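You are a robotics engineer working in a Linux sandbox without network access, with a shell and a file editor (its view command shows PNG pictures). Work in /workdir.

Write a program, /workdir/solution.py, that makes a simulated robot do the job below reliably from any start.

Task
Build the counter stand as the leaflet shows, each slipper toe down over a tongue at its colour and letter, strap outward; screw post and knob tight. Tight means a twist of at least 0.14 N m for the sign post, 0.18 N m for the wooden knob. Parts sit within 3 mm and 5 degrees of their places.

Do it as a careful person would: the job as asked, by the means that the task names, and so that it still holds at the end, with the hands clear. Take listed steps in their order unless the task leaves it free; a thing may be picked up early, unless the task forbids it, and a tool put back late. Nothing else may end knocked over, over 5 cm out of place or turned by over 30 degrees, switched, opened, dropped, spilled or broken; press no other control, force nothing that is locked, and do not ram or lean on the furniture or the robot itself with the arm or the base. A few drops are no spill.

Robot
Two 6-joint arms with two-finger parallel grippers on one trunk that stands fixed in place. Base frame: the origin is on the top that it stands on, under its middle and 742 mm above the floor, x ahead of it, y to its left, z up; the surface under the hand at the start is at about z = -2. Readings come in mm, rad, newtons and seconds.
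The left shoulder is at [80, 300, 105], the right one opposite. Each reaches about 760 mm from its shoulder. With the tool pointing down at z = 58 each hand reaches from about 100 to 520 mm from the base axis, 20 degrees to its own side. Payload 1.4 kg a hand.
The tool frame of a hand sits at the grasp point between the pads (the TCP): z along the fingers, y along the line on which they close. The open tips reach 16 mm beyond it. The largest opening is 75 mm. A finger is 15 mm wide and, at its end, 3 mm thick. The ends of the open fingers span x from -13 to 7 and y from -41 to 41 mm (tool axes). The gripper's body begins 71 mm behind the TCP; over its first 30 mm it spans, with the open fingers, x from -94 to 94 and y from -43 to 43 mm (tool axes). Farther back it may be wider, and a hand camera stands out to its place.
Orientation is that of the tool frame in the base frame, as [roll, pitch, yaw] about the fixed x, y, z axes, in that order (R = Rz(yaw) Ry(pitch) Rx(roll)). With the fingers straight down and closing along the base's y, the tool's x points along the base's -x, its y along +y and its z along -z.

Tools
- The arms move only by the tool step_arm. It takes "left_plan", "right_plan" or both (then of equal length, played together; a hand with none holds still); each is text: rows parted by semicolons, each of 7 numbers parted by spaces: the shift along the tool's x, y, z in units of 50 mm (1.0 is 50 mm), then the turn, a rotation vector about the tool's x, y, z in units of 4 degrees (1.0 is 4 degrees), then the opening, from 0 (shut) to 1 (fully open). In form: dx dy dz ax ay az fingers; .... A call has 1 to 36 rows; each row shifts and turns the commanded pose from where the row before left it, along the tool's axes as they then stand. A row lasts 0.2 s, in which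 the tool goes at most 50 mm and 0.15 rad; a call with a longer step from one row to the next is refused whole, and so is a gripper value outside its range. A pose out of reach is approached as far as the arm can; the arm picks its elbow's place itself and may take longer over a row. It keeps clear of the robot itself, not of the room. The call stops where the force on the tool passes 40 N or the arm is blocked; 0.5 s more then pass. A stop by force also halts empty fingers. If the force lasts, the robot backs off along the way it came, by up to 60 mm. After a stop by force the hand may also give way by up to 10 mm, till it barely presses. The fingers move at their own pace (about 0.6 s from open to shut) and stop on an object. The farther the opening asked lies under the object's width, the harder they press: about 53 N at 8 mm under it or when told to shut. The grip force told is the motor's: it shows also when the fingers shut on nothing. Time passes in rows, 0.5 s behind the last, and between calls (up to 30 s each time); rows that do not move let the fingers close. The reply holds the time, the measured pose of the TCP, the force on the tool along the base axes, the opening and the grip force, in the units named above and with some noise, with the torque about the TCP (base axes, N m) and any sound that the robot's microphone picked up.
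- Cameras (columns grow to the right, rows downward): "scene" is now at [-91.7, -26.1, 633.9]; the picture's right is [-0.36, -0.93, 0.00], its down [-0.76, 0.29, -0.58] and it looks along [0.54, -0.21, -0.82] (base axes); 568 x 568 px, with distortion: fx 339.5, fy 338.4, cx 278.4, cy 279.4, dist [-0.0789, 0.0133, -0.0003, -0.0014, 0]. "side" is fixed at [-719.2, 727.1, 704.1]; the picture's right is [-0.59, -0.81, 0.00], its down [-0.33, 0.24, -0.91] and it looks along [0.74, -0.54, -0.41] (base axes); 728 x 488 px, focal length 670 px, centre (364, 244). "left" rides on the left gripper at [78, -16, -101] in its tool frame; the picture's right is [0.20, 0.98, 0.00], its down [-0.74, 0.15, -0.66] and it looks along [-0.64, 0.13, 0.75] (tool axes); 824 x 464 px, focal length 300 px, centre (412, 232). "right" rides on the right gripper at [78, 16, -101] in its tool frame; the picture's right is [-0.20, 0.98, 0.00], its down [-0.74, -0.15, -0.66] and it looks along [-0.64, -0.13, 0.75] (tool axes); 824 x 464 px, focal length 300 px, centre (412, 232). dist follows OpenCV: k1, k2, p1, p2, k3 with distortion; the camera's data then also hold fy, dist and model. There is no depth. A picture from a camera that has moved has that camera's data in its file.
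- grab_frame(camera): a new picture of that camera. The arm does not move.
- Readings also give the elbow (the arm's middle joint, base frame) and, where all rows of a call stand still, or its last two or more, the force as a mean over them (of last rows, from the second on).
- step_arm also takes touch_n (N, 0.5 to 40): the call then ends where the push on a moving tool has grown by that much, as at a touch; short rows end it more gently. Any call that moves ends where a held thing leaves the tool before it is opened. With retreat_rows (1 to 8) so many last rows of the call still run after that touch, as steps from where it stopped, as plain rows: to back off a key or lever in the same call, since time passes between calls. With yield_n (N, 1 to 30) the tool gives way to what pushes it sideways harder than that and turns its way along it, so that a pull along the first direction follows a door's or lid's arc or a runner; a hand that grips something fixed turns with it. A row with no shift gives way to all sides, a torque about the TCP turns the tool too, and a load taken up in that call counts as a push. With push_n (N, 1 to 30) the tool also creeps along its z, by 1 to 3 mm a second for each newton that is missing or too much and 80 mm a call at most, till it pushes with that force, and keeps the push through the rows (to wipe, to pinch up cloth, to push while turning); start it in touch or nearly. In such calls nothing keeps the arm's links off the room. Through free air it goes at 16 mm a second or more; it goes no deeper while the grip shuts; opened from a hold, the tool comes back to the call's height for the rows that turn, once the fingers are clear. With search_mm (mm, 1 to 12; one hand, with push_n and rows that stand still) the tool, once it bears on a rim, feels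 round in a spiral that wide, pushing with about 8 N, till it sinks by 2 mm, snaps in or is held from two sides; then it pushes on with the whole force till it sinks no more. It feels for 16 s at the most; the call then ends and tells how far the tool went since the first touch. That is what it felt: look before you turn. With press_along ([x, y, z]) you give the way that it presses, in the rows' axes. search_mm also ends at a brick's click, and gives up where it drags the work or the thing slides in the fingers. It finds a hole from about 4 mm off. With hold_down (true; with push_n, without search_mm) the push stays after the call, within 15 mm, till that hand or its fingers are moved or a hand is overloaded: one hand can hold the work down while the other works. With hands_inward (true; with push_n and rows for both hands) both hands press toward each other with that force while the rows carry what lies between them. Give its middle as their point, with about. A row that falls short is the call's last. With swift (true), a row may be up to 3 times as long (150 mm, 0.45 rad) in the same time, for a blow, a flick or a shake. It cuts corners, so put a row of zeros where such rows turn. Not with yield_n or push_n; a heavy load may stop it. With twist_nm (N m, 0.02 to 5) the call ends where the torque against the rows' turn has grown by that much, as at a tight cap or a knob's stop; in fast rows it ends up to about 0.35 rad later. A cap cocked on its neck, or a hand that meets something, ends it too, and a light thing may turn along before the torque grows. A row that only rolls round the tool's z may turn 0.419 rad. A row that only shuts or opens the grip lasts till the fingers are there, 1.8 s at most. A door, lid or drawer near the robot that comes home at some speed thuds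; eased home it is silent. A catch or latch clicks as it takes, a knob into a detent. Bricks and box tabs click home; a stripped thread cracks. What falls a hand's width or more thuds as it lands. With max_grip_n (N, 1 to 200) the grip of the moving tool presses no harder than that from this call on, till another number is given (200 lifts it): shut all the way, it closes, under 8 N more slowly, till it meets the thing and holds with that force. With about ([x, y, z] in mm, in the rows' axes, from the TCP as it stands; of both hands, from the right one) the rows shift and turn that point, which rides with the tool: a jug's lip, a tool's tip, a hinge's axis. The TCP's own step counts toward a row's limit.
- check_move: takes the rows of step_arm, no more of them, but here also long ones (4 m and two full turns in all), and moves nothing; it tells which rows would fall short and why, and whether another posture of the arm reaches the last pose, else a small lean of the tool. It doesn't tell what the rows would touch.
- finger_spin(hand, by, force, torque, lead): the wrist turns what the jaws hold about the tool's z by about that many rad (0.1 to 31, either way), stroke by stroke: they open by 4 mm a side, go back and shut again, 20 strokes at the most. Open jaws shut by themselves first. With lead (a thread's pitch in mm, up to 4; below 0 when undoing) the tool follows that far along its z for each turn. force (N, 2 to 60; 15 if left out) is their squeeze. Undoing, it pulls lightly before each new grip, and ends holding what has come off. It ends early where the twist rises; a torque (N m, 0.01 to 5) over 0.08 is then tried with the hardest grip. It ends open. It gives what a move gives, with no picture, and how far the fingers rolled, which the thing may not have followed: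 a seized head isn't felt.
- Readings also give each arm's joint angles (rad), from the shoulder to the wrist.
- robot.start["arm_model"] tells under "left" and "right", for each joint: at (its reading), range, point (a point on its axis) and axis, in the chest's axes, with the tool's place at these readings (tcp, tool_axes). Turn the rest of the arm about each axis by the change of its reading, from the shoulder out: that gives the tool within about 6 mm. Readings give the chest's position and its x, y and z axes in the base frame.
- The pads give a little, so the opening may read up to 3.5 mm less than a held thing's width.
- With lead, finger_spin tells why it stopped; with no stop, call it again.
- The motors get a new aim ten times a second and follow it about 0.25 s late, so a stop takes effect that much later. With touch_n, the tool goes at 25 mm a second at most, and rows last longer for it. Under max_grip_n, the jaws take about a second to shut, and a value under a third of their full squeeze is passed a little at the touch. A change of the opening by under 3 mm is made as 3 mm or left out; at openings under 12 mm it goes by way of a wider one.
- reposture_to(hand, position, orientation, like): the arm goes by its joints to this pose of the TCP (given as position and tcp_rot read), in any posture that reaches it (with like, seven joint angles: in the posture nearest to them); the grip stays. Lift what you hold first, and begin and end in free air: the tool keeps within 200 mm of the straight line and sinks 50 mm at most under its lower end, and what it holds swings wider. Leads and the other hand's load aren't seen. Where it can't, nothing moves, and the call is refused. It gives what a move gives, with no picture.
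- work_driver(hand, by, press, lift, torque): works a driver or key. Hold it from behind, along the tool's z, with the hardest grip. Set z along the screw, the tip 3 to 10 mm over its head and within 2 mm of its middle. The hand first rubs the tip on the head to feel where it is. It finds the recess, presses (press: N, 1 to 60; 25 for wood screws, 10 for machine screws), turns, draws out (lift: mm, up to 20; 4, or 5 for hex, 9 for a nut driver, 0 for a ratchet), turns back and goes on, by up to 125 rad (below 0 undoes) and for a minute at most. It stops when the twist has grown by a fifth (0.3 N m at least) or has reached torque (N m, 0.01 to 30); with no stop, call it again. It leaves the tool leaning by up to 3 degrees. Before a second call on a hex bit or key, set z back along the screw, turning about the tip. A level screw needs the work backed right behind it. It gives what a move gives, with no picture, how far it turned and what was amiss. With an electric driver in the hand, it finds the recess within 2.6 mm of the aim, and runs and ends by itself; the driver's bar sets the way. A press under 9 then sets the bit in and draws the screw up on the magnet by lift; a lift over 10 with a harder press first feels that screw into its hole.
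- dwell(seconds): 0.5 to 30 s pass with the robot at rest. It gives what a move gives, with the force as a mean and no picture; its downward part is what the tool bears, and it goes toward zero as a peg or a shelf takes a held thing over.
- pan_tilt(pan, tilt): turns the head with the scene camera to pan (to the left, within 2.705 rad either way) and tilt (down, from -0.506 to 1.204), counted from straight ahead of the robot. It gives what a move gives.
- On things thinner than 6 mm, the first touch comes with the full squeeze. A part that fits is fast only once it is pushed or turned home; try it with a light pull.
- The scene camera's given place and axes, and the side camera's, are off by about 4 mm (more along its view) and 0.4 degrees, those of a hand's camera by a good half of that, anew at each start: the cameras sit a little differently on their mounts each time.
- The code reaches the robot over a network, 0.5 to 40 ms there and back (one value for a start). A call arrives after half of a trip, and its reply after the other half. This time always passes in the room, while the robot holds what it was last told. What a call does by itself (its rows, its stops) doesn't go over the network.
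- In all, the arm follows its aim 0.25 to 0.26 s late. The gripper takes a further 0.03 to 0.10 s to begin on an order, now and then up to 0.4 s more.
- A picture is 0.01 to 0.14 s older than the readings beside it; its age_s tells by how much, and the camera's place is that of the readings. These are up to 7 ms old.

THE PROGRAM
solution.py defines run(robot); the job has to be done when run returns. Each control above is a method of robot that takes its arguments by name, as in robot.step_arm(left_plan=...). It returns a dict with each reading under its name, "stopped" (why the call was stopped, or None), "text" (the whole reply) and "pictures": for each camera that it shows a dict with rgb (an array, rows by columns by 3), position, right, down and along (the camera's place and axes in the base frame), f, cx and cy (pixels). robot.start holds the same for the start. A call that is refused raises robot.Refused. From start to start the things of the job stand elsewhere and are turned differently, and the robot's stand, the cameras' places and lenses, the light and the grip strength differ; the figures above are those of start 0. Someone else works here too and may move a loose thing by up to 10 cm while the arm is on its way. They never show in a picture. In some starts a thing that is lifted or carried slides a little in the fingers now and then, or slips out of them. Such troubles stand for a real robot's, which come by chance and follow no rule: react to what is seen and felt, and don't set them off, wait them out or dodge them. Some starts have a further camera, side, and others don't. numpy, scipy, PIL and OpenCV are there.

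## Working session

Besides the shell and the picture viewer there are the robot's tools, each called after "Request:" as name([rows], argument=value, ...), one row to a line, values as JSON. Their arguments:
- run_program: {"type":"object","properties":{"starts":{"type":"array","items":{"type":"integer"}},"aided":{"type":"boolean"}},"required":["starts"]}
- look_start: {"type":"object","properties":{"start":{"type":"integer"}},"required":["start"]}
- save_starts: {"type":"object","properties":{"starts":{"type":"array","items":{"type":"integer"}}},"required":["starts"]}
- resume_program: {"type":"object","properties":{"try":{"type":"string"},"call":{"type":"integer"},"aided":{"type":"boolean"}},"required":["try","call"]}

Start 0 reads:
time_s: 0.0
left_position: [398.1, 294.8, 125.8]
left_tcp_rot: [-3.131, -0.007, -3.14]
left_contact_force: [0.3, 0.2, -0.8]
left_torque: [0.0, 0.01, -0.01]
left_finger_gap: 75.1
left_finger_force: 0.1
left_joint angles: [0.009, 0.44, 0.0, 1.285, 1.424, 1.56, 0.01]
left_elbow: [192.1, 299.0, 344.0]
right_position: [397.8, -294.2, 120.6]
right_tcp_rot: [3.127, -0.023, 3.138]
right_contact_force: [0.4, 0.1, 0.8]
right_torque: [0.01, -0.01, 0.01]
right_finger_gap: 75.1
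right_finger_force: 0.0
right_joint angles: [0.009, 0.454, 0.0, 1.288, 1.422, 1.557, 0.012]
right_elbow: [196.0, -299.0, 342.1]
chest position: [-0.1, 0.1, 105.1]
chest axes: [[1.0, 0.0, 0.0], [0.0, 1.0, 0.0], [0.0, 0.0, 1.0]]
head pan, tilt: [-0.365, 0.955]
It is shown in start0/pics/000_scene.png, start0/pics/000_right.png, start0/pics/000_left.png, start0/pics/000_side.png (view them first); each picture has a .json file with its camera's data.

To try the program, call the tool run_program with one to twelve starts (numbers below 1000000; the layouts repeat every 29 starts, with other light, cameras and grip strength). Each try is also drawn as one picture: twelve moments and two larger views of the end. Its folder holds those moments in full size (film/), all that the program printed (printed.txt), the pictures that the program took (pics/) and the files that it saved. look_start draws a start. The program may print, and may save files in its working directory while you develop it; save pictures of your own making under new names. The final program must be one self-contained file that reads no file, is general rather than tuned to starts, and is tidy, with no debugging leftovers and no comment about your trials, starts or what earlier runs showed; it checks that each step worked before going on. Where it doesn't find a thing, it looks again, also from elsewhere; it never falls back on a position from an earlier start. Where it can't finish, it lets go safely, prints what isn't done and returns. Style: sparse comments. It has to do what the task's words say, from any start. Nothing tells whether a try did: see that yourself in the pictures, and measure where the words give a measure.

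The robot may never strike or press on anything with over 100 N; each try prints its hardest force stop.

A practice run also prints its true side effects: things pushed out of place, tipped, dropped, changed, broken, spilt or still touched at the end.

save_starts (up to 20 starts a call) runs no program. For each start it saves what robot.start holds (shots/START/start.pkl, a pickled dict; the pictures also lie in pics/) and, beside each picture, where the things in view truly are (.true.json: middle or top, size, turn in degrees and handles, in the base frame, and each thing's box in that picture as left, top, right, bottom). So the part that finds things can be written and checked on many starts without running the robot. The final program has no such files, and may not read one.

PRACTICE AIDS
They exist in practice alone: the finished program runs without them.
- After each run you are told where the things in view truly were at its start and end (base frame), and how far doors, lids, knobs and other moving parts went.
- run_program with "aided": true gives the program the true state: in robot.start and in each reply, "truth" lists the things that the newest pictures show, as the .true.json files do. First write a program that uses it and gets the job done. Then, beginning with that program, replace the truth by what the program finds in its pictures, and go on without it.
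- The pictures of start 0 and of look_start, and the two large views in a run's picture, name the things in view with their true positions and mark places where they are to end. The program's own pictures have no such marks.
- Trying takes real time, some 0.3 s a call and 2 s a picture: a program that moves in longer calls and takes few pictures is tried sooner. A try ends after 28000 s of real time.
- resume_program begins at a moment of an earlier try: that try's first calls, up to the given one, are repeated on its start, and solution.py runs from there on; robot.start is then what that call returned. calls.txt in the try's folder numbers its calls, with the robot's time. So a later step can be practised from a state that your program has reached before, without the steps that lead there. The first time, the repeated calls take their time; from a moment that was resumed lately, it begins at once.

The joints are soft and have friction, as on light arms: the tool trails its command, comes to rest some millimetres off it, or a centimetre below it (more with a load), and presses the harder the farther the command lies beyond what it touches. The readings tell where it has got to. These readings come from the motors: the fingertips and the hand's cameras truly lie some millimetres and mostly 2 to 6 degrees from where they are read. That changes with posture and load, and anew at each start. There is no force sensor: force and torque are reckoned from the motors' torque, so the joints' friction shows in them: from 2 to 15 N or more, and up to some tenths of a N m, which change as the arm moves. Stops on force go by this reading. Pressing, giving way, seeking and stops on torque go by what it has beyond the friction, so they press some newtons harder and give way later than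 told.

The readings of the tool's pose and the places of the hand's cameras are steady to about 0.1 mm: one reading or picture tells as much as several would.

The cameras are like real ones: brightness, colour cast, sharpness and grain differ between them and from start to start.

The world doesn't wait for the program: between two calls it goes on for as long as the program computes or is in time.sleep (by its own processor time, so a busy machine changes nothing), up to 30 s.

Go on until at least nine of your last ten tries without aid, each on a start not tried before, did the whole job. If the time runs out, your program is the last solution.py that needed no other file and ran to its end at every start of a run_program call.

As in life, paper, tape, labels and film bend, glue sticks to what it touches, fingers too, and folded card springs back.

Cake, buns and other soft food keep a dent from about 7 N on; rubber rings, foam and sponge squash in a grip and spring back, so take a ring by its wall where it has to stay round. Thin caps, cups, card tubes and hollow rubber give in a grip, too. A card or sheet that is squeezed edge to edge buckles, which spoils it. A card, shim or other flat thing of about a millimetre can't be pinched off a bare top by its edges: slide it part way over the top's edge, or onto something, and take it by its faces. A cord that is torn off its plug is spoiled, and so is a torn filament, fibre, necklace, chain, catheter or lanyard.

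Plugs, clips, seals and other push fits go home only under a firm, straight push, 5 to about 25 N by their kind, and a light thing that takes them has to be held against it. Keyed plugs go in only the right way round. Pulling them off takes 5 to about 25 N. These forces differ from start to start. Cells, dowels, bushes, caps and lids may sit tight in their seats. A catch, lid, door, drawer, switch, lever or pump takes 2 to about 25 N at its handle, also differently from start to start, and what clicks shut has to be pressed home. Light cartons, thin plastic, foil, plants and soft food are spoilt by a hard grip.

```bash
cd /workdir; ls -laR . | head -60; cat start0/pics/*.json; nproc; free -g; python3 -V
```

```text
.:
total 16
drwxr-xr-x  4 agent agent 4096 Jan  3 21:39 .
drwxr-xr-x 22 root  root  4096 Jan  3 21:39 ..
drwxr-xr-x  2 agent agent 4096 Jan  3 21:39 pics
drwxr-xr-x  3 agent agent 4096 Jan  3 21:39 start0

./pics:
total 8
drwxr-xr-x 2 agent agent 4096 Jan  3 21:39 .
drwxr-xr-x 4 agent agent 4096 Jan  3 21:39 ..

./start0:
total 12
drwxr-xr-x 3 agent agent 4096 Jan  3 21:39 .
drwxr-xr-x 4 agent agent 4096 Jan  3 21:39 ..
drwxr-xr-x 2 agent agent 4096 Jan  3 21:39 pics

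./start0/pics:
total 1876
drwxr-xr-x 2 agent agent   4096 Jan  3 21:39 .
drwxr-xr-x 3 agent agent   4096 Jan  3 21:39 ..
-rw-r--r-- 1 agent agent    194 Jan  1  1970 000_left.json
-rw-r--r-- 1 agent agent 443681 Jan  1  1970 000_left.png
-rw-r--r-- 1 agent agent    196 Jan  1  1970 000_right.json
-rw-r--r-- 1 agent agent 504181 Jan  1  1970 000_right.png
-rw-r--r-- 1 agent agent    274 Jan  1  1970 000_scene.json
-rw-r--r-- 1 agent agent 411020 Jan  1  1970 000_scene.png
-rw-r--r-- 1 agent agent    196 Jan  1  1970 000_side.json
-rw-r--r-- 1 agent agent 526215 Jan  1  1970 000_side.png
{"position": [320.5, 281.8, 226.3], "right": [-0.2059, 0.9786, -0.007], "down": [0.7431, 0.161, 0.6495], "along": [0.6367, 0.1284, -0.7603], "f": 299.5, "cx": 412.0, "cy": 232.0, "age_s": 0.036}{"position": [321.6, -278.3, 223.5], "right": [0.2057, 0.9786, 0.0106], "down": [0.7533, -0.1653, 0.6366], "along": [0.6247, -0.123, -0.7712], "f": 299.5, "cx": 412.0, "cy": 232.0, "age_s": 0.031}{"position": [-91.7, -26.1, 633.9], "right": [-0.3563, -0.9344, 0.0], "down": [-0.763, 0.291, -0.5772], "along": [0.5393, -0.2057, -0.8166], "f": 339.5, "cx": 278.4, "cy": 279.4, "fy": 338.4, "dist": [-0.0789, 0.0133, -0.0003, -0.0014, 0], "model": "radial", "age_s": 0.027}{"position": [-719.2, 727.1, 704.1], "right": [-0.587, -0.8096, 0.0], "down": [-0.3326, 0.2412, -0.9117], "along": [0.7381, -0.5352, -0.4108], "f": 670.4, "cx": 364.0, "cy": 244.0, "age_s": 0.062}2
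               total        used        free      shared  buff/cache   available
Mem:               3           0           3           0           0           3
Swap:              0           0           0
Python 3.13.15
```

View /workdir/start0/pics/000_scene.png

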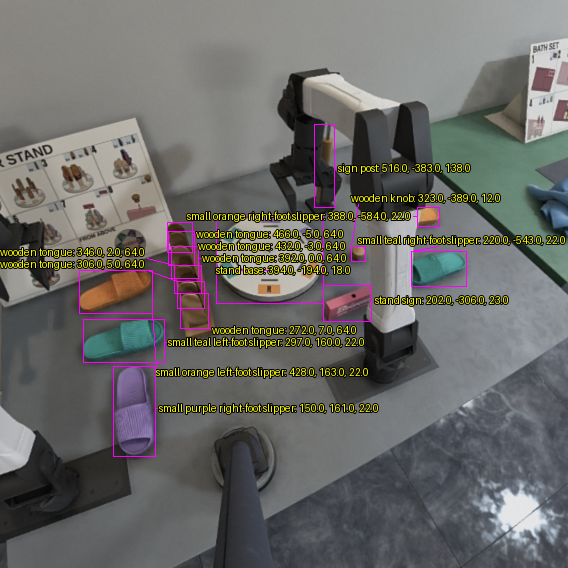

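View /workdir/start0/pics/000_right.png

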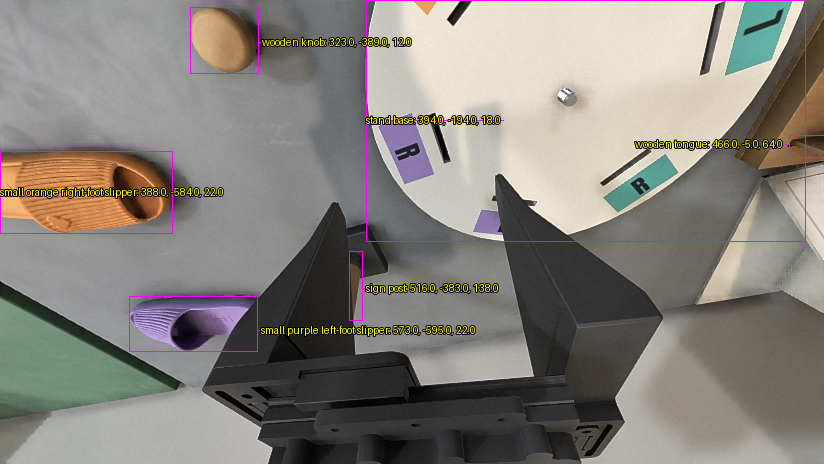

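View /workdir/start0/pics/000_left.png

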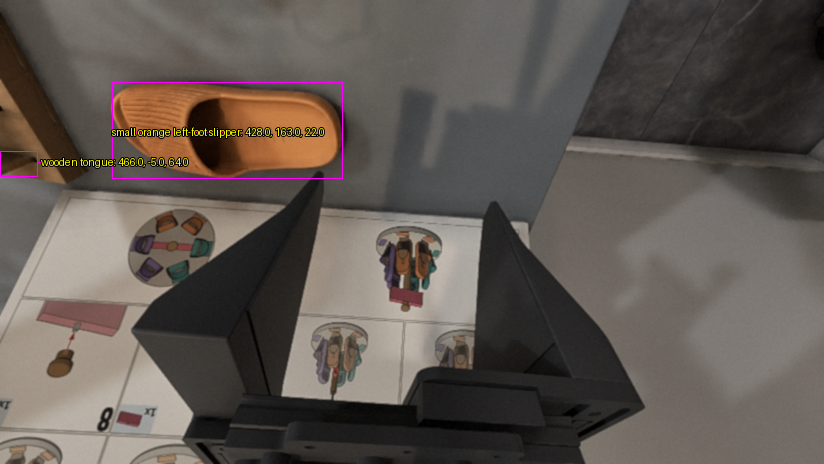

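View /workdir/start0/pics/000_side.png

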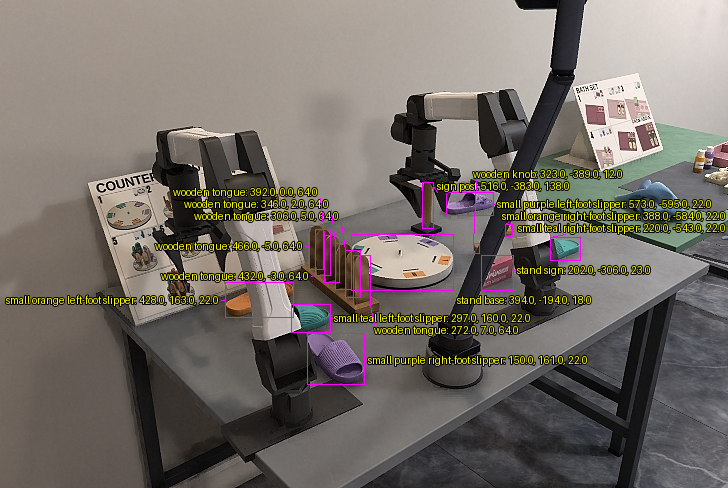

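Request:
save_starts(starts=[0,1,2,3,4,5,6,7,8,9,10,11,12,13,14,15,16,17,18,19])

```text
shots/0: start.pkl, pics/000_scene.true.json, pics/000_right.true.json, pics/000_left.true.json, pics/000_side.true.json
shots/1: start.pkl, pics/000_scene.true.json, pics/000_right.true.json, pics/000_left.true.json, pics/000_side.true.json
shots/2: start.pkl, pics/000_scene.true.json, pics/000_right.true.json, pics/000_left.true.json, pics/000_side.true.json
shots/3: start.pkl, pics/000_scene.true.json, pics/000_right.true.json, pics/000_left.true.json, pics/000_side.true.json
shots/4: start.pkl, pics/000_scene.true.json, pics/000_right.true.json, pics/000_left.true.json, pics/000_side.true.json
shots/5: start.pkl, pics/000_scene.true.json, pics/000_right.true.json, pics/000_left.true.json, pics/000_side.true.json
shots/6: start.pkl, pics/000_scene.true.json, pics/000_right.true.json, pics/000_left.true.json, pics/000_side.true.json
shots/7: start.pkl, pics/000_scene.true.json, pics/000_right.true.json, pics/000_left.true.json, pics/000_side.true.json
shots/8: start.pkl, pics/000_scene.true.json, pics/000_right.true.json, pics/000_left.true.json, pics/000_side.true.json
shots/9: start.pkl, pics/000_scene.true.json, pics/000_right.true.json, pics/000_left.true.json, pics/000_side.true.json
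shots/10: start.pkl, pics/000_scene.true.json, pics/000_right.true.json, pics/000_left.true.json, pics/000_side.true.json
shots/11: start.pkl, pics/000_scene.true.json, pics/000_right.true.json, pics/000_left.true.json, pics/000_side.true.json
start 12: the simulator could not run this start; take another
shots/13: start.pkl, pics/000_scene.true.json, pics/000_right.true.json, pics/000_left.true.json, pics/000_side.true.json
shots/14: start.pkl, pics/000_scene.true.json, pics/000_right.true.json, pics/000_left.true.json, pics/000_side.true.json
shots/15: start.pkl, pics/000_scene.true.json, pics/000_right.true.json, pics/000_left.true.json, pics/000_side.true.json
shots/16: start.pkl, pics/000_scene.true.json, pics/000_right.true.json, pics/000_left.true.json, pics/000_side.true.json
shots/17: start.pkl, pics/000_scene.true.json, pics/000_right.true.json, pics/000_left.true.json, pics/000_side.true.json
shots/18: start.pkl, pics/000_scene.true.json, pics/000_right.true.json, pics/000_left.true.json, pics/000_side.true.json
shots/19: start.pkl, pics/000_scene.true.json, pics/000_right.true.json, pics/000_left.true.json, pics/000_side.true.json
```

```bash
cd /workdir; ls -R shots | head -40; cat shots/0/pics/*scene.true.json; pip list 2>/dev/null
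```

```text
shots:
0
1
10
11
13
14
15
16
17
18
19
2
3
4
5
6
7
8
9

shots/0:
pics
start.pkl

shots/0/pics:
000_left.json
000_left.png
000_left.true.json
000_right.json
000_right.png
000_right.true.json
000_scene.json
000_scene.png
000_scene.true.json
000_side.json
000_side.png
000_side.true.json

shots/1:
{"time_s": 0.0, "things": [{"name": "stand base", "centre": [394.0, -194.0, 18.0], "size": [250.0, 250.0, 40.0], "yaw": -82.0, "tilt": 0, "foot_top_z": [-2.0, 38.0], "box": [216, 215, 323, 303]}, {"name": "small orange right-foot slipper", "centre": [388.0, -584.0, 22.0], "size": [64.0, 161.0, 48.0], "yaw": -14.0, "tilt": 0, "foot_top_z": [-2.0, 46.0], "box": [417, 207, 439, 226]}, {"name": "small orange left-foot slipper", "centre": [428.0, 163.0, 22.0], "size": [64.0, 161.0, 48.0], "yaw": -172.0, "tilt": 0, "foot_top_z": [-2.0, 46.0], "box": [79, 270, 152, 313]}, {"name": "small purple right-foot slipper", "centre": [150.0, 161.0, 22.0], "size": [64.0, 161.0, 48.0], "yaw": 86.0, "tilt": 0, "foot_top_z": [-2.0, 46.0], "box": [113, 366, 155, 456]}, {"name": "small purple left-foot slipper", "centre": [573.0, -595.0, 22.0], "size": [64.0, 161.0, 48.0], "yaw": 173.0, "tilt": 0, "foot_top_z": [-2.0, 46.0]}, {"name": "small teal right-foot slipper", "centre": [220.0, -543.0, 22.0], "size": [64.0, 161.0, 48.0], "yaw": -2.0, "tilt": 0, "foot_top_z": [-2.0, 46.0], "box": [411, 251, 466, 286]}, {"name": "small teal left-foot slipper", "centre": [297.0, 160.0, 22.0], "size": [64.0, 161.0, 48.0], "yaw": 177.0, "tilt": 0, "foot_top_z": [-2.0, 46.0], "box": [83, 319, 164, 362]}, {"name": "wooden tongue", "centre": [272.0, 7.0, 64.0], "size": [36.0, 4.0, 122.0], "yaw": -93.0, "tilt": 3, "foot_top_z": [3.0, 126.0], "box": [180, 293, 208, 328]}, {"name": "wooden tongue", "centre": [306.0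, 5.0, 64.0], "size": [36.0, 4.0, 122.0], "yaw": -93.0, "tilt": 3, "foot_top_z": [3.0, 126.0], "box": [177, 281, 204, 308]}, {"name": "wooden tongue", "centre": [346.0, 2.0, 64.0], "size": [36.0, 4.0, 122.0], "yaw": -93.0, "tilt": 3, "foot_top_z": [3.0, 126.0], "box": [174, 265, 201, 293]}, {"name": "wooden tongue", "centre": [392.0, 0.0, 64.0], "size": [36.0, 4.0, 122.0], "yaw": -93.0, "tilt": 3, "foot_top_z": [3.0, 126.0], "box": [171, 246, 198, 278]}, {"name": "wooden tongue", "centre": [432.0, -3.0, 64.0], "size": [36.0, 4.0, 122.0], "yaw": -93.0, "tilt": 3, "foot_top_z": [3.0, 126.0], "box": [168, 231, 194, 265]}, {"name": "wooden tongue", "centre": [466.0, -5.0, 64.0], "size": [36.0, 4.0, 122.0], "yaw": -93.0, "tilt": 3, "foot_top_z": [3.0, 126.0], "box": [167, 222, 192, 252]}, {"name": "stand sign", "centre": [202.0, -306.0, 23.0], "size": [120.0, 20.0, 50.0], "yaw": -88.0, "tilt": 0, "foot_top_z": [-2.0, 48.0], "box": [323, 285, 371, 321]}, {"name": "sign post", "centre": [516.0, -383.0, 138.0], "size": [25.0, 25.0, 251.0], "yaw": -85.0, "tilt": 0, "foot_top_z": [12.0, 263.0], "box": [314, 124, 334, 207]}, {"name": "wooden knob", "centre": [323.0, -389.0, 12.0], "size": [32.0, 32.0, 28.0], "yaw": 174.0, "tilt": 0, "foot_top_z": [-2.0, 26.0], "box": [351, 246, 365, 261]}]}
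```

Request:
save_starts(starts=[20,21,22,23,24,25,26,27,28,41])

```text
shots/20: start.pkl, pics/000_scene.true.json, pics/000_right.true.json, pics/000_left.true.json, pics/000_side.true.json
shots/21: start.pkl, pics/000_scene.true.json, pics/000_right.true.json, pics/000_left.true.json, pics/000_side.true.json
shots/22: start.pkl, pics/000_scene.true.json, pics/000_right.true.json, pics/000_left.true.json, pics/000_side.true.json
shots/23: start.pkl, pics/000_scene.true.json, pics/000_right.true.json, pics/000_left.true.json, pics/000_side.true.json
shots/24: start.pkl, pics/000_scene.true.json, pics/000_right.true.json, pics/000_left.true.json, pics/000_side.true.json
shots/25: start.pkl, pics/000_scene.true.json, pics/000_right.true.json, pics/000_left.true.json, pics/000_side.true.json
shots/26: start.pkl, pics/000_scene.true.json, pics/000_right.true.json, pics/000_left.true.json, pics/000_side.true.json
shots/27: start.pkl, pics/000_scene.true.json, pics/000_right.true.json, pics/000_left.true.json, pics/000_side.true.json
shots/28: start.pkl, pics/000_scene.true.json, pics/000_right.true.json, pics/000_left.true.json, pics/000_side.true.json
shots/41: start.pkl, pics/000_scene.true.json, pics/000_right.true.json, pics/000_left.true.json, pics/000_side.true.json
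```

```bash
cd /workdir; mkdir -p dev v; cat > dev/lay.py <<'E'
import json,glob,os,pickle
def truth(s):
    T={}
    for f in glob.glob(f'/workdir/shots/{s}/pics/*.true.json'):
        for t in json.load(open(f))['things']:
            T[(t['name'],tuple(t['centre']))]=t
    return sorted(T.values(),key=lambda t:(t['name'],t['centre']))
if __name__=='__main__':
  for s in sorted(map(int,os.listdir('shots'))):
    d=pickle.load(open(f'shots/{s}/start.pkl','rb'))
    print('==',s,d['left_position'],d['right_position'],d['head pan, tilt'],d['chest position'],{c:(p['rgb'].shape[:2],p['f']) for c,p in d['pictures'].items()},d['pictures']['scene']['position'])
    print('   '+'; '.join(f"{t['name'].replace('small ','').replace('-foot slipper','').replace('wooden ','').replace('stand ','')} {[int(x) for x in t['centre'][:2]]} {int(t['yaw'])}" for t in truth(s)))
    print('   ',set((t['name'].split()[-1],tuple(t['size']),tuple(t['foot_top_z']),t['tilt']) for t in truth(s)) if s<4 else '')
E
python3 dev/lay.py
python3 -c "
from PIL import Image
import os
ss=sorted(map(int,os.listdir('shots')))
for k in range(3):
    im=Image.new('RGB',(4*480,3*480))
    for i,s in enumerate(ss[k*12:k*12+12]):
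        im.paste(Image.open(f'shots/{s}/pics/000_scene.png').resize((480,480)),(i%4*480,i//4*480))
    im.save(f'v/sc{k}.jpg',quality=90)
"
```

```text
== 0 [398.1, 294.8, 125.8] [397.8, -294.2, 120.6] [-0.365, 0.955] [-0.1, 0.1, 105.1] {'scene': ((568, 568), 339.5), 'right': ((464, 824), 299.5), 'left': ((464, 824), 299.5), 'side': ((488, 728), 670.4)} [-91.7 -26.1 633.9]
   sign post [516, -383] -85; orange left [428, 163] -172; orange right [388, -584] -14; purple left [573, -595] 173; purple right [150, 161] 86; teal left [297, 160] 177; teal right [220, -543] -2; base [394, -194] -82; sign [202, -306] -88; knob [323, -389] 174; tongue [272, 7] -93; tongue [306, 5] -93; tongue [346, 2] -93; tongue [392, 0] -93; tongue [432, -3] -93; tongue [466, -5] -93
    {('post', (25.0, 25.0, 251.0), (12.0, 263.0), 0), ('tongue', (36.0, 4.0, 122.0), (3.0, 126.0), 3), ('slipper', (64.0, 161.0, 48.0), (-2.0, 46.0), 0), ('sign', (120.0, 20.0, 50.0), (-2.0, 48.0), 0), ('base', (250.0, 250.0, 40.0), (-2.0, 38.0), 0), ('knob', (32.0, 32.0, 28.0), (-2.0, 26.0), 0)}
== 1 [188.8, 631.6, 112.6] [399.3, -294.8, 120.1] [0.431, 0.92] [-0.1, 0.2, 105.0] {'scene': ((568, 568), 270.8), 'right': ((464, 824), 299.5), 'left': ((464, 824), 299.5), 'side': ((488, 728), 670.4)} [-91.6  31.5 636.6]
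   sign post [449, -10] -81; orange left [394, 549] 179; orange right [387, -178] -23; purple left [590, -61] 14; purple right [42, 567] -154; teal left [234, 571] -175; teal right [231, -197] -21; base [402, 194] 11; sign [156, 1] 61; knob [159, 97] 61; tongue [135, 380] -89; tongue [169, 381] -89; tongue [209, 381] -89; tongue [255, 382] -89; tongue [295, 383] -89; tongue [329, 384] -89
    {('knob', (32.0, 32.0, 28.0), (-9.0, 19.0), 0), ('sign', (120.0, 20.0, 50.0), (-9.0, 41.0), 0), ('slipper', (64.0, 161.0, 48.0), (-9.0, 39.0), 0), ('base', (250.0, 250.0, 40.0), (-9.0, 31.0), 0), ('tongue', (36.0, 4.0, 122.0), (-4.0, 119.0), 3), ('post', (25.0, 25.0, 251.0), (5.0, 256.0), 0)}
== 2 [398.0, 294.7, 124.8] [399.8, -294.7, 119.8] [-0.182, 0.916] [-0.1, 0.1, 105.0] {'scene': ((568, 568), 293.2), 'right': ((464, 824), 299.5), 'left': ((464, 824), 299.5), 'side': ((488, 728), 670.4)} [-85.8 -13.6 636.9]
   sign post [648, -261] -114; orange left [450, 229] -169; orange right [540, -382] 4; purple left [491, -584] 124; purple right [265, 215] -176; teal left [361, 216] -173; teal right [326, -597] -173; base [406, -135] -87; sign [129, -178] 100; knob [207, -378] -111; tongue [196, 70] -95; tongue [230, 68] -95; tongue [270, 64] -95; tongue [316, 61] -95; tongue [356, 57] -95; tongue [390, 55] -95
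    {('knob', (32.0, 32.0, 28.0), (-4.0, 24.0), 0), ('post', (25.0, 25.0, 251.0), (10.0, 261.0), 0), ('base', (250.0, 250.0, 40.0), (-4.0, 36.0), 0), ('tongue', (36.0, 4.0, 122.0), (1.0, 123.0), 3), ('slipper', (64.0, 161.0, 48.0), (-4.0, 44.0), 0), ('sign', (120.0, 20.0, 50.0), (-4.0, 46.0), 0)}
== 3 [399.3, 294.1, 107.4] [397.7, -294.7, 121.0] [-0.396, 0.944] [-0.0, 0.3, 105.0] {'scene': ((568, 568), 275.8), 'right': ((464, 824), 299.5), 'left': ((464, 824), 299.5), 'side': ((488, 728), 596.9)} [-91.9 -28.4 634.7]
   sign post [479, -396] -80; orange left [423, 191] -173; orange right [363, -592] 13; purple left [581, -572] 176; purple right [177, 185] 176; teal left [311, 170] -163; teal right [116, -543] -122; base [366, -195] 89; sign [343, -424] -25; knob [554, -371] 130; tongue [151, -21] -79; tongue [184, -14] -79; tongue [223, -6] -79; tongue [268, 3] -79; tongue [308, 11] -79; tongue [341, 18] -79
    {('tongue', (36.0, 4.0, 122.0), (-2.0, 120.0), 3), ('slipper', (64.0, 161.0, 48.0), (-7.0, 41.0), 0), ('base', (250.0, 250.0, 40.0), (-7.0, 33.0), 0), ('knob', (32.0, 32.0, 28.0), (-7.0, 21.0), 0), ('sign', (120.0, 20.0, 50.0), (-7.0, 43.0), 0), ('post', (25.0, 25.0, 251.0), (7.0, 258.0), 0)}
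== 4 [398.7, 294.7, 115.8] [398.2, -294.3, 120.6] [-0.131, 0.962] [-0.1, 0.1, 104.9] {'scene': ((568, 568), 249.2), 'right': ((464, 824), 299.5), 'left': ((464, 824), 299.5), 'side': ((488, 728), 613.9)} [-87.9  -9.5 633.5]
   sign post [593, -221] -122; orange left [479, 260] -179; orange right [369, -488] -166; purple left [550, -400] -45; purple right [260, 289] -146; teal left [387, 245] 176; teal right [199, -435] -92; base [360, -126] -92; sign [162, -142] -37; knob [390, -292] 161; tongue [265, 78] -87; tongue [299, 80] -87; tongue [339, 82] -87; tongue [385, 84] -87; tongue [425, 86] -87; tongue [459, 88] -87
    
== 5 [187.5, 625.3, 116.8] [398.5, -294.0, 120.3] [0.314, 0.988] [0.2, 0.0, 105.0] {'scene': ((568, 568), 270.7), 'right': ((464, 824), 299.5), 'left': ((464, 824), 299.5), 'side': ((488, 728), 670.4)} [-92.3  22.1 631.6]
   sign post [496, -67] -87; orange left [503, 521] 179; orange right [320, -96] -31; purple left [517, -215] -145; purple right [265, 555] -100; teal left [408, 570] -10; teal right [93, -139] 95; base [519, 129] -4; sign [284, 48] 166; knob [128, 112] 62; tongue [195, 422] -107; tongue [228, 412] -107; tongue [266, 400] -107; tongue [310, 386] -107; tongue [348, 374] -107; tongue [381, 364] -107
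    
== 6 [396.2, 294.7, 137.2] [397.2, -295.4, 128.6] [0.211, 0.97] [0.0, -0.1, 105.0] {'scene': ((568, 568), 291.3), 'right': ((464, 824), 299.5), 'left': ((464, 824), 299.5), 'side': ((488, 728), 670.4)} [-89.4  15.1 632.9]
   sign post [581, 29] -117; orange left [490, 437] -176; orange right [366, -208] 2; purple left [509, -249] -13; purple right [194, 447] 89; teal left [350, 491] 169; teal right [90, -116] -83; base [376, 105] -90; sign [612, -95] -109; knob [181, -25] 99; tongue [283, 288] -90; tongue [317, 287] -90; tongue [357, 287] -90; tongue [403, 287] -90; tongue [443, 287] -90; tongue [477, 286] -90
    
== 7 [398.4, 298.8, 111.1] [395.5, -294.9, 123.6] [-0.215, 0.895] [-0.0, 0.1, 105.0] {'scene': ((568, 568), 285.8), 'right': ((464, 824), 299.5), 'left': ((464, 824), 299.5), 'side': ((488, 728), 574.3)} [-85.1 -16.3 638.4]
   sign post [411, -403] -74; orange left [455, 202] 180; orange right [389, -574] 16; purple left [548, -430] 175; purple right [188, 226] -26; teal left [350, 182] -161; teal right [173, -592] -161; base [538, -187] -83; sign [219, -414] 75; knob [136, -214] -134; tongue [209, 25] -84; tongue [243, 28] -84; tongue [283, 33] -84; tongue [328, 38] -84; tongue [368, 42] -84; tongue [402, 46] -84
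    
== 8 [396.2, 295.0, 115.3] [398.1, -294.4, 120.3] [0.347, 0.97] [0.1, -0.0, 105.1] {'scene': ((568, 568), 301.6), 'right': ((464, 824), 299.5), 'left': ((464, 824), 299.5), 'side': ((488, 728), 626.1)} [-92.1  24.5 632.8]
   sign post [565, -32] -93; orange left [425, 537] -179; orange right [376, -246] 0; purple left [527, -200] 25; purple right [164, 515] -138; teal left [315, 523] -174; teal right [265, -186] -20; base [355, 122] -84; sign [588, 184] -21; knob [146, 54] -84; tongue [243, 351] -86; tongue [277, 353] -86; tongue [316, 356] -86; tongue [362, 359] -86; tongue [402, 362] -86; tongue [436, 364] -86
    
== 9 [160.8, 536.3, 148.4] [398.1, -294.7, 124.0] [0.3, 0.972] [-0.0, -0.1, 105.1] {'scene': ((568, 568), 318.1), 'right': ((464, 824), 299.5), 'left': ((464, 824), 299.5), 'side': ((488, 728), 603.4)} [-91.1  21.3 632.7]
   sign post [579, 23] -57; orange left [526, 629] 175; orange right [317, -100] -6; purple left [526, -219] 19; purple right [306, 643] -20; teal left [409, 548] -177; teal right [141, -118] 101; base [400, 150] -6; sign [178, 65] -23; knob [190, 180] 129; tongue [309, 399] -110; tongue [341, 388] -110; tongue [378, 374] -110; tongue [422, 359] -110; tongue [459, 345] -110; tongue [491, 333] -110
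    
== 10 [400.0, 295.2, 114.0] [398.8, -293.9, 120.6] [-0.387, 1.066] [-0.0, -0.0, 104.9] {'scene': ((568, 568), 291.3), 'right': ((464, 824), 299.5), 'left': ((464, 824), 299.5), 'side': ((488, 728), 670.4)} [-98.9 -24.9 626.2]
   sign post [579, -414] -73; orange left [445, 118] -178; orange right [373, -504] 16; purple left [608, -578] 98; purple right [183, 143] 13; teal left [324, 134] -173; teal right [170, -653] 46; base [551, -207] 7; sign [253, -234] -140; knob [277, -340] 154; tongue [173, -116] -74; tongue [205, -107] -74; tongue [244, -95] -74; tongue [288, -82] -74; tongue [326, -71] -74; tongue [359, -61] -74
    
== 11 [394.9, 295.0, 115.9] [397.1, -294.4, 120.8] [-0.229, 0.935] [0.0, 0.1, 105.1] {'scene': ((568, 568), 339.4), 'right': ((464, 824), 299.5), 'left': ((464, 824), 299.5), 'side': ((488, 728), 577.1)} [-87.7 -16.8 635.4]
   sign post [568, -232] -48; orange left [436, 260] -176; orange right [436, -578] -18; purple left [677, -422] -179; purple right [173, 191] -85; teal left [335, 255] 171; teal right [142, -592] 12; base [362, -169] -88; sign [159, -89] 98; knob [339, -340] 118; tongue [257, 55] -97; tongue [291, 51] -97; tongue [331, 45] -97; tongue [376, 39] -97; tongue [416, 34] -97; tongue [450, 30] -97
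    
== 13 [160.6, 542.7, 125.2] [395.1, -294.6, 123.5] [0.417, 1.005] [-0.1, -0.1, 105.0] {'scene': ((568, 568), 321.3), 'right': ((464, 824), 299.5), 'left': ((464, 824), 299.5), 'side': ((488, 728), 670.4)} [-95.4  28.6 629.4]
   sign post [483, -22] -126; orange left [471, 594] 177; orange right [371, -195] -9; purple left [510, -179] -29; purple right [157, 617] -110; teal left [339, 578] 162; teal right [212, -186] -124; base [370, 180] -97; sign [623, 139] 90; knob [127, 45] -78; tongue [281, 378] -76; tongue [314, 386] -76; tongue [353, 396] -76; tongue [397, 407] -76; tongue [436, 416] -76; tongue [469, 425] -76
    
== 14 [397.4, 295.0, 127.5] [399.7, -298.0, 128.9] [-0.236, 0.881] [0.0, 0.0, 105.0] {'scene': ((568, 568), 317.1), 'right': ((464, 824), 299.5), 'left': ((464, 824), 299.5), 'side': ((488, 728), 670.4)} [-84.7 -18.1 639.5]
   sign post [376, -357] -135; orange left [512, 229] 176; orange right [316, -515] -5; purple left [462, -634] 137; purple right [280, 219] -171; teal left [407, 238] 178; teal right [169, -434] 106; base [369, -143] -16; sign [184, -316] 7; knob [176, -124] 113; tongue [237, 86] -100; tongue [270, 80] -100; tongue [310, 73] -100; tongue [355, 66] -100; tongue [394, 59] -100; tongue [428, 53] -100
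    
== 15 [397.6, 298.1, 107.7] [399.0, -294.2, 121.3] [0.347, 0.96] [-0.0, -0.1, 104.9] {'scene': ((568, 568), 324.8), 'right': ((464, 824), 299.5), 'left': ((464, 824), 299.5), 'side': ((488, 728), 618.9)} [-91.6  24.8 633.6]
   sign post [444, -57] -73; orange left [414, 535] 177; orange right [352, -215] 18; purple left [623, -190] -173; purple right [79, 501] 110; teal left [290, 516] 174; teal right [157, -82] -164; base [522, 144] 179; sign [305, 84] -65; knob [252, 199] -147; tongue [189, 361] -96; tongue [223, 357] -96; tongue [263, 353] -96; tongue [308, 348] -96; tongue [348, 343] -96; tongue [382, 339] -96
    
== 16 [397.8, 293.9, 125.4] [394.2, -294.7, 126.1] [-0.218, 0.827] [0.1, 0.1, 104.9] {'scene': ((568, 568), 258.9), 'right': ((464, 824), 299.5), 'left': ((464, 824), 299.5), 'side': ((488, 728), 670.4)} [-81.7 -17.3 643.7]
   sign post [600, -348] -59; orange left [499, 162] 179; orange right [377, -538] -10; purple left [509, -565] -7; purple right [252, 275] -18; teal left [387, 247] 173; teal right [192, -475] 113; base [390, -157] -90; sign [624, -176] 38; knob [213, -237] -109; tongue [213, 38] -87; tongue [247, 40] -87; tongue [287, 42] -87; tongue [333, 45] -87; tongue [373, 47] -87; tongue [407, 49] -87
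    
== 17 [391.2, 294.3, 119.2] [398.3, -295.0, 120.3] [0.281, 0.92] [-0.1, -0.1, 105.0] {'scene': ((568, 568), 257.0), 'right': ((464, 824), 299.5), 'left': ((464, 824), 299.5), 'side': ((488, 728), 670.4)} [-87.7  20.8 636.6]
   sign post [552, -5] -70; orange left [425, 523] 177; orange right [377, -216] 1; purple left [553, -189] 83; purple right [199, 616] -166; teal left [324, 559] 180; teal right [225, -189] -15; base [360, 161] -87; sign [133, -37] 38; knob [387, -59] 43; tongue [215, 359] -90; tongue [249, 360] -90; tongue [289, 360] -90; tongue [335, 360] -90; tongue [375, 361] -90; tongue [409, 361] -90
    
== 18 [191.6, 628.1, 120.5] [398.3, -294.9, 120.3] [0.428, 0.902] [0.1, -0.2, 105.2] {'scene': ((568, 568), 251.8), 'right': ((464, 824), 299.5), 'left': ((464, 824), 299.5), 'side': ((488, 728), 670.4)} [-90.7  31.6 637.8]
   sign post [580, 118] -128; orange left [492, 510] -178; orange right [368, -142] 6; purple left [578, -195] 92; purple right [136, 597] 3; teal left [398, 581] -180; teal right [258, -113] 1; base [375, 205] -98; sign [276, 16] -177; knob [131, 55] -2; tongue [196, 446] -100; tongue [229, 440] -100; tongue [269, 433] -100; tongue [314, 425] -100; tongue [354, 418] -100; tongue [387, 412] -100
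    
== 19 [396.6, 295.0, 132.9] [398.6, -294.6, 120.4] [0.253, 0.925] [0.1, -0.0, 105.1] {'scene': ((568, 568), 275.9), 'right': ((464, 824), 299.5), 'left': ((464, 824), 299.5), 'side': ((488, 728), 670.4)} [-87.5  18.7 636.2]
   sign post [540, -63] -123; orange left [449, 531] 179; orange right [370, -202] 4; purple left [566, -258] -173; purple right [140, 550] 171; teal left [295, 517] -179; teal right [156, -282] 6; base [408, 137] -85; sign [164, -31] -64; knob [184, 221] -33; tongue [223, 372] -106; tongue [256, 363] -106; tongue [294, 352] -106; tongue [338, 340] -106; tongue [377, 329] -106; tongue [418, 318] -106
    
== 20 [398.3, 294.4, 122.7] [397.9, -294.9, 120.2] [-0.513, 0.857] [-0.2, -0.2, 105.1] {'scene': ((568, 568), 309.5), 'right': ((464, 824), 299.5), 'left': ((464, 824), 299.5), 'side': ((488, 728), 670.4)} [-91.5 -38.6 641.3]
   sign post [486, -448] -121; orange left [471, 128] 167; orange right [297, -601] -7; purple left [467, -647] 141; purple right [230, 144] 169; teal left [338, 140] -169; teal right [55, -567] 63; base [279, -208] -16; sign [557, -250] 111; knob [140, -423] 16; tongue [286, 1] -99; tongue [319, -4] -99; tongue [359, -10] -99; tongue [404, -17] -99; tongue [444, -23] -99; tongue [477, -29] -99
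    
== 21 [189.1, 630.9, 119.7] [394.9, -294.2, 127.3] [0.328, 0.876] [-0.0, -0.0, 105.0] {'scene': ((568, 568), 321.5), 'right': ((464, 824), 299.5), 'left': ((464, 824), 299.5), 'side': ((488, 728), 670.4)} [-86.4  25.  640. ]
   sign post [628, 92] -58; orange left [520, 530] -179; orange right [368, -118] -4; purple left [487, -205] -4; purple right [163, 606] 3; teal left [368, 553] 139; teal right [220, -190] -147; base [418, 173] -6; sign [116, 148] -163; knob [228, 138] -2; tongue [302, 387] -102; tongue [335, 380] -102; tongue [374, 372] -102; tongue [419, 362] -102; tongue [458, 354] -102; tongue [491, 346] -102
    
== 22 [396.7, 294.7, 111.3] [398.5, -294.2, 119.4] [0.325, 0.89] [-0.0, 0.0, 105.1] {'scene': ((568, 568), 297.1), 'right': ((464, 824), 299.5), 'left': ((464, 824), 299.5), 'side': ((488, 728), 670.4)} [-87.3  24.6 638.8]
   sign post [547, 1] -117; orange left [384, 479] -169; orange right [349, -294] 3; purple left [573, -242] 60; purple right [114, 534] -118; teal left [263, 482] -178; teal right [166, -164] -23; base [303, 133] -82; sign [518, 148] 24; knob [344, -145] -27; tongue [162, 318] -84; tongue [196, 322] -84; tongue [236, 327] -84; tongue [281, 332] -84; tongue [321, 336] -84; tongue [355, 340] -84
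    
== 23 [189.0, 630.2, 111.7] [398.3, -294.4, 119.8] [0.433, 0.955] [-0.2, 0.0, 104.9] {'scene': ((568, 568), 255.8), 'right': ((464, 824), 299.5), 'left': ((464, 824), 299.5), 'side': ((488, 728), 670.4)} [-93.6  30.7 634. ]
   sign post [572, 81] -110; orange left [444, 635] 175; orange right [361, -62] 16; purple left [474, -212] -80; purple right [67, 586] -92; teal left [255, 603] 175; teal right [103, -113] -178; base [368, 265] 90; sign [141, 121] -72; tongue rack [241, 442] -87; knob [484, 97] -149; tongue [178, 438] -87; tongue [218, 440] -87; tongue [264, 443] -87; tongue [304, 445] -87; tongue [338, 446] -87
    
== 24 [192.1, 628.2, 122.5] [395.4, -295.4, 123.5] [0.347, 0.935] [-0.1, 0.2, 104.8] {'scene': ((568, 568), 300.3), 'right': ((464, 824), 299.5), 'left': ((464, 824), 299.5), 'side': ((488, 728), 670.4)} [-90.2  25.3 635.4]
   sign post [616, 116] -92; orange left [496, 606] -174; orange right [336, -199] -27; purple left [568, -156] 65; purple right [124, 505] 24; teal left [285, 585] 171; teal right [219, -149] -6; base [393, 236] -91; sign [175, 216] -144; knob [238, -5] 63; tongue [248, 453] -101; tongue [281, 446] -101; tongue [320, 438] -101; tongue [365, 429] -101; tongue [405, 422] -101; tongue [438, 415] -101
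    
== 25 [396.2, 294.3, 114.8] [398.8, -295.0, 120.1] [0.396, 1.004] [0.0, -0.0, 104.9] {'scene': ((568, 568), 303.0), 'right': ((464, 824), 299.5), 'left': ((464, 824), 299.5), 'side': ((488, 728), 670.4)} [-95.3  27.1 630.5]
   sign post [452, -78] -56; orange left [405, 552] -170; orange right [362, -156] -1; purple left [532, -212] 122; purple right [72, 539] -32; teal left [274, 562] -141; teal right [241, -238] 11; base [374, 160] -89; sign [165, 109] 110; knob [233, -98] -125; tongue [178, 335] -73; tongue [211, 345] -73; tongue [249, 356] -73; tongue [293, 369] -73; tongue [331, 380] -73; tongue [364, 390] -73
    
== 26 [396.6, 294.6, 115.2] [400.1, -295.0, 119.7] [-0.36, 0.972] [0.1, 0.1, 105.0] {'scene': ((568, 568), 259.9), 'right': ((464, 824), 299.5), 'left': ((464, 824), 299.5), 'side': ((488, 728), 633.3)} [-92.6 -25.4 632.7]
   sign post [553, -403] -95; orange left [453, 214] 176; orange right [380, -563] 0; purple left [551, -552] 162; purple right [208, 178] 4; teal left [339, 166] 174; teal right [204, -550] 38; base [344, -181] -104; sign [442, -391] -21; knob [177, -416] 115; tongue [261, 22] -88; tongue [295, 24] -88; tongue [335, 25] -88; tongue [381, 27] -88; tongue [421, 29] -88; tongue [455, 30] -88
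    
== 27 [188.8, 623.8, 116.3] [398.5, -294.8, 120.1] [0.504, 0.998] [0.0, 0.0, 105.0] {'scene': ((568, 568), 299.3), 'right': ((464, 824), 299.5), 'left': ((464, 824), 299.5), 'side': ((488, 728), 659.3)} [-98.4  34.1 630.8]
   sign post [479, 183] -87; orange left [412, 599] -179; orange right [333, -131] -1; purple left [484, -36] -41; purple right [123, 579] 63; teal left [314, 580] -177; teal right [163, -101] -76; base [287, 230] 4; sign [562, 280] 152; knob [92, 31] -179; tongue [163, 431] -87; tongue [197, 432] -87; tongue [237, 435] -87; tongue [283, 437] -87; tongue [323, 439] -87; tongue [357, 441] -87
    
== 28 [190.2, 624.5, 112.0] [398.5, -294.1, 123.6] [0.272, 1.005] [-0.2, 0.2, 105.2] {'scene': ((568, 568), 310.1), 'right': ((464, 824), 299.5), 'left': ((464, 824), 299.5), 'side': ((488, 728), 544.8)} [-92.7  18.8 630.3]
   sign post [366, -91] -104; orange left [455, 488] 170; orange right [325, -279] -5; purple left [561, -254] -72; purple right [86, 461] -57; teal left [247, 523] 167; teal right [223, -219] 5; base [366, 133] 81; sign [120, 134] -79; knob [56, -99] 10; tongue [281, 360] -95; tongue [315, 357] -95; tongue [354, 353] -95; tongue [400, 349] -95; tongue [440, 345] -95; tongue [474, 342] -95
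    
== 41 [188.8, 630.1, 122.1] [398.3, -295.4, 119.8] [0.36, 1.03] [-0.0, -0.3, 104.9] {'scene': ((568, 568), 304.0), 'right': ((464, 824), 299.5), 'left': ((464, 824), 299.5), 'side': ((488, 728), 670.4)} [-96.   24.1 628.7]
   sign post [481, -17] -99; orange left [514, 561] 173; orange right [360, -215] 7; purple left [588, -108] -24; purple right [156, 522] 36; teal left [343, 515] 178; teal right [209, -203] 50; base [422, 163] -92; sign [350, -27] -162; knob [178, -7] -66; tongue [307, 387] -97; tongue [341, 383] -97; tongue [381, 379] -97; tongue [427, 373] -97; tongue [466, 369] -97; tongue [500, 365] -97
    
```

View /workdir/v/sc0.jpg

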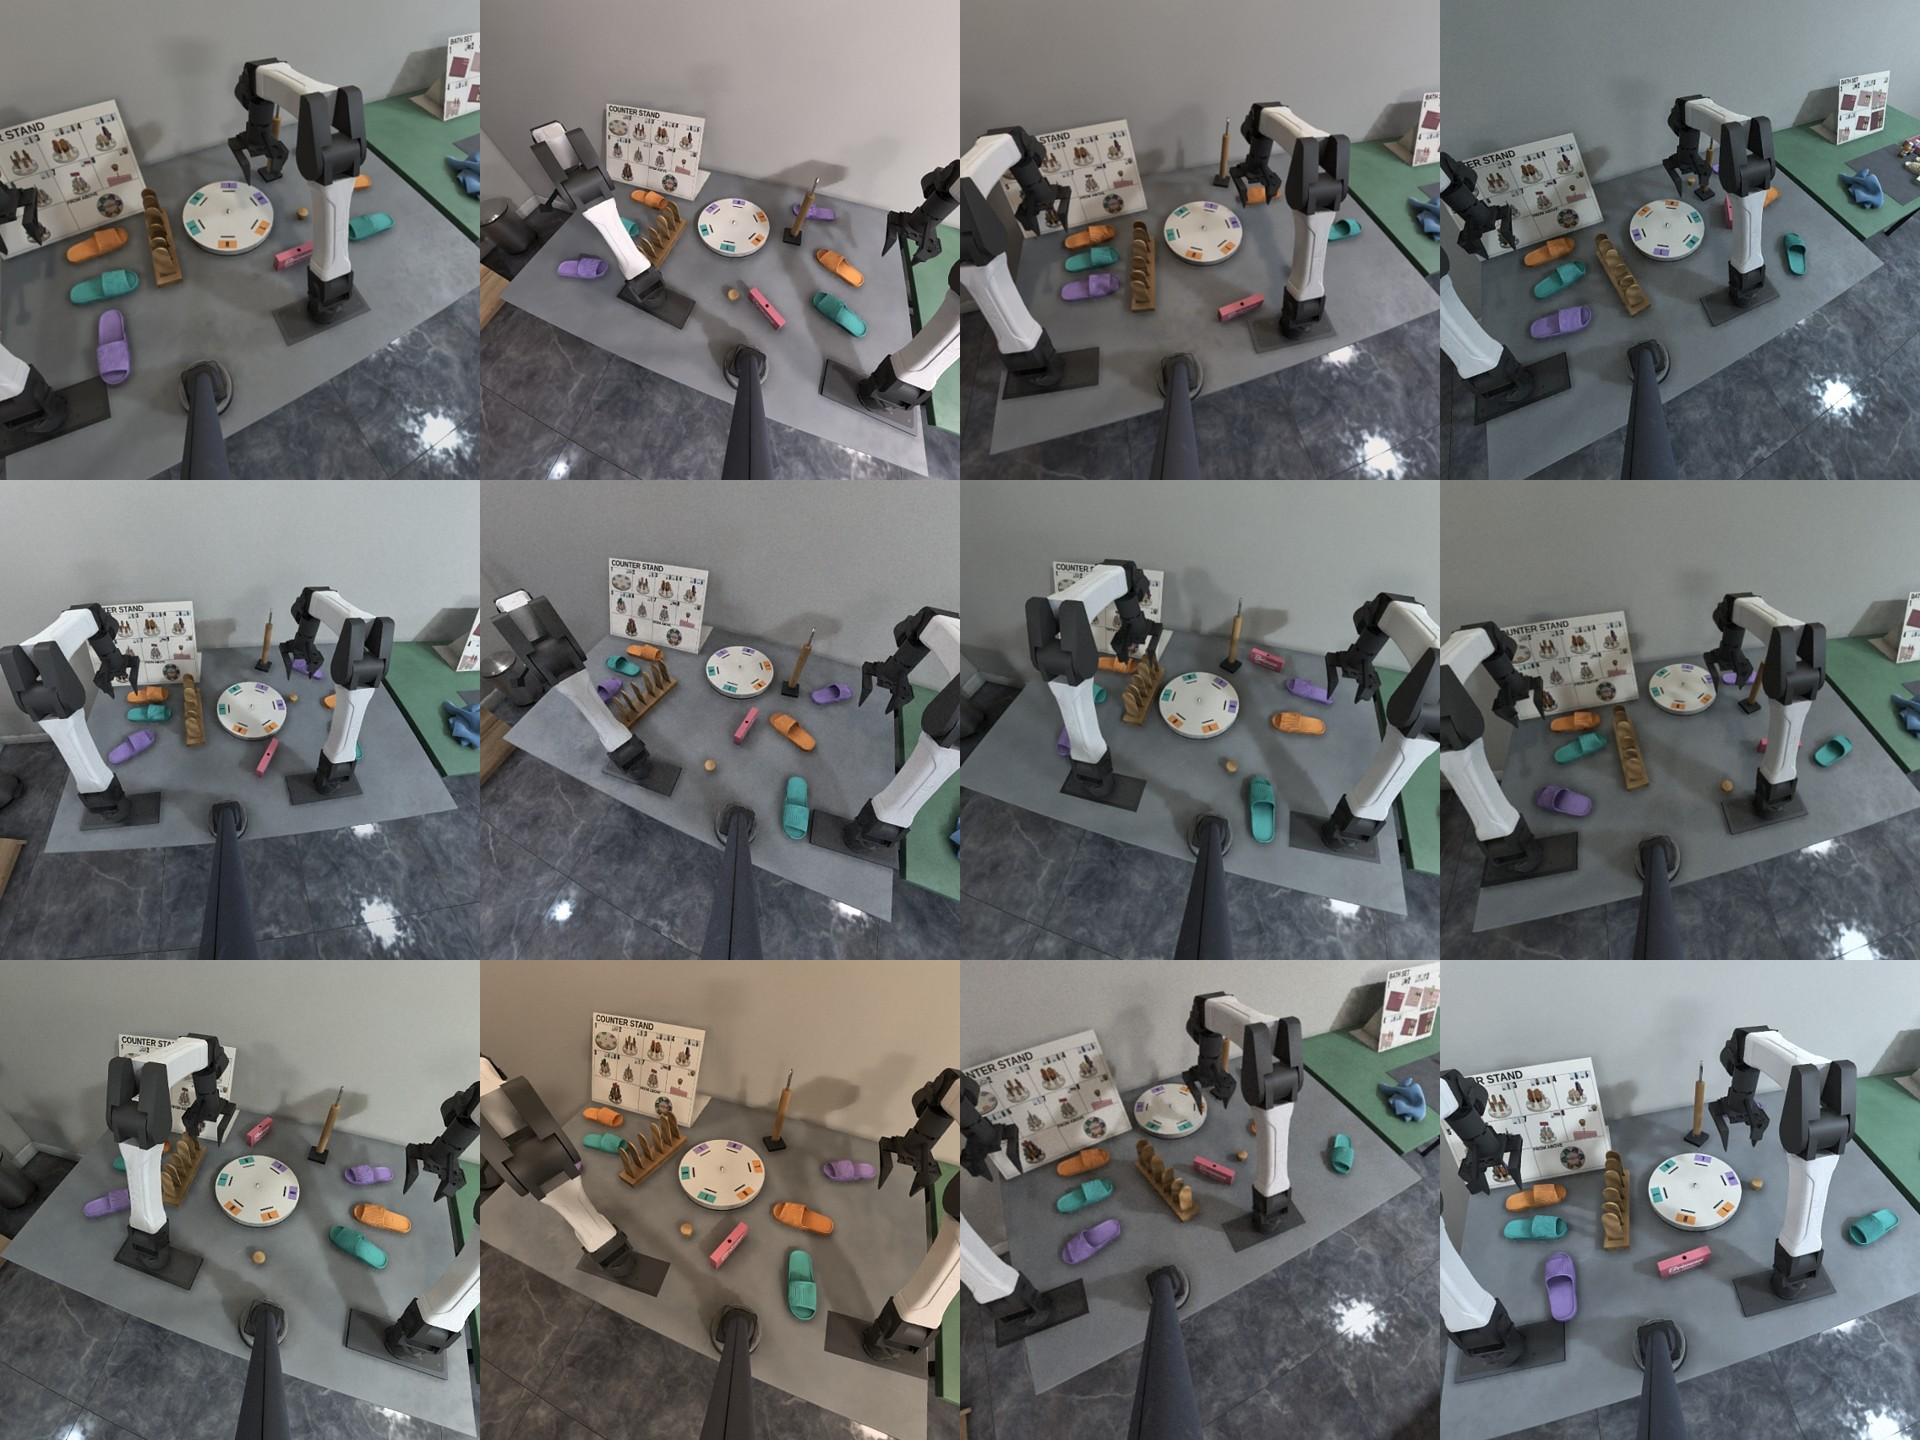

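```bash
cd /workdir; python3 -c "
from PIL import Image
import os
ss=[2,3,4,7,8,6]
im=Image.new('RGB',(2*824,3*464))
for i,s in enumerate(ss):
    im.paste(Image.open(f'shots/{s}/pics/000_left.png').rotate(180),(i%2*824,i//2*464))
im.save(f'v/a.jpg',quality=90)
"; grep -h -o '"name": "[^"]*"' shots/*/pics/*.true.json | sort | uniq -c; grep -h -o '{"name": "tongue rack[^}]*}' shots/*/pics/*.true.json | head -3
```

```text
    116 "name": "sign post"
    116 "name": "small orange left-foot slipper"
    116 "name": "small orange right-foot slipper"
    116 "name": "small purple left-foot slipper"
    116 "name": "small purple right-foot slipper"
    116 "name": "small teal left-foot slipper"
    116 "name": "small teal right-foot slipper"
    116 "name": "stand base"
    116 "name": "stand sign"
      4 "name": "tongue rack"
    116 "name": "wooden knob"
    692 "name": "wooden tongue"
{"name": "tongue rack", "centre": [241.0, 442.0, 10.0], "size": [60.0, 240.0, 22.0], "yaw": -87.0, "tilt": 0, "foot_top_z": [-1.0, 21.0], "box": [0, 0, 221, 266]}
{"name": "tongue rack", "centre": [241.0, 442.0, 10.0], "size": [60.0, 240.0, 22.0], "yaw": -87.0, "tilt": 0, "foot_top_z": [-1.0, 21.0]}
{"name": "tongue rack", "centre": [241.0, 442.0, 10.0], "size": [60.0, 240.0, 22.0], "yaw": -87.0, "tilt": 0, "foot_top_z": [-1.0, 21.0], "box": [186, 243, 227, 297]}
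```

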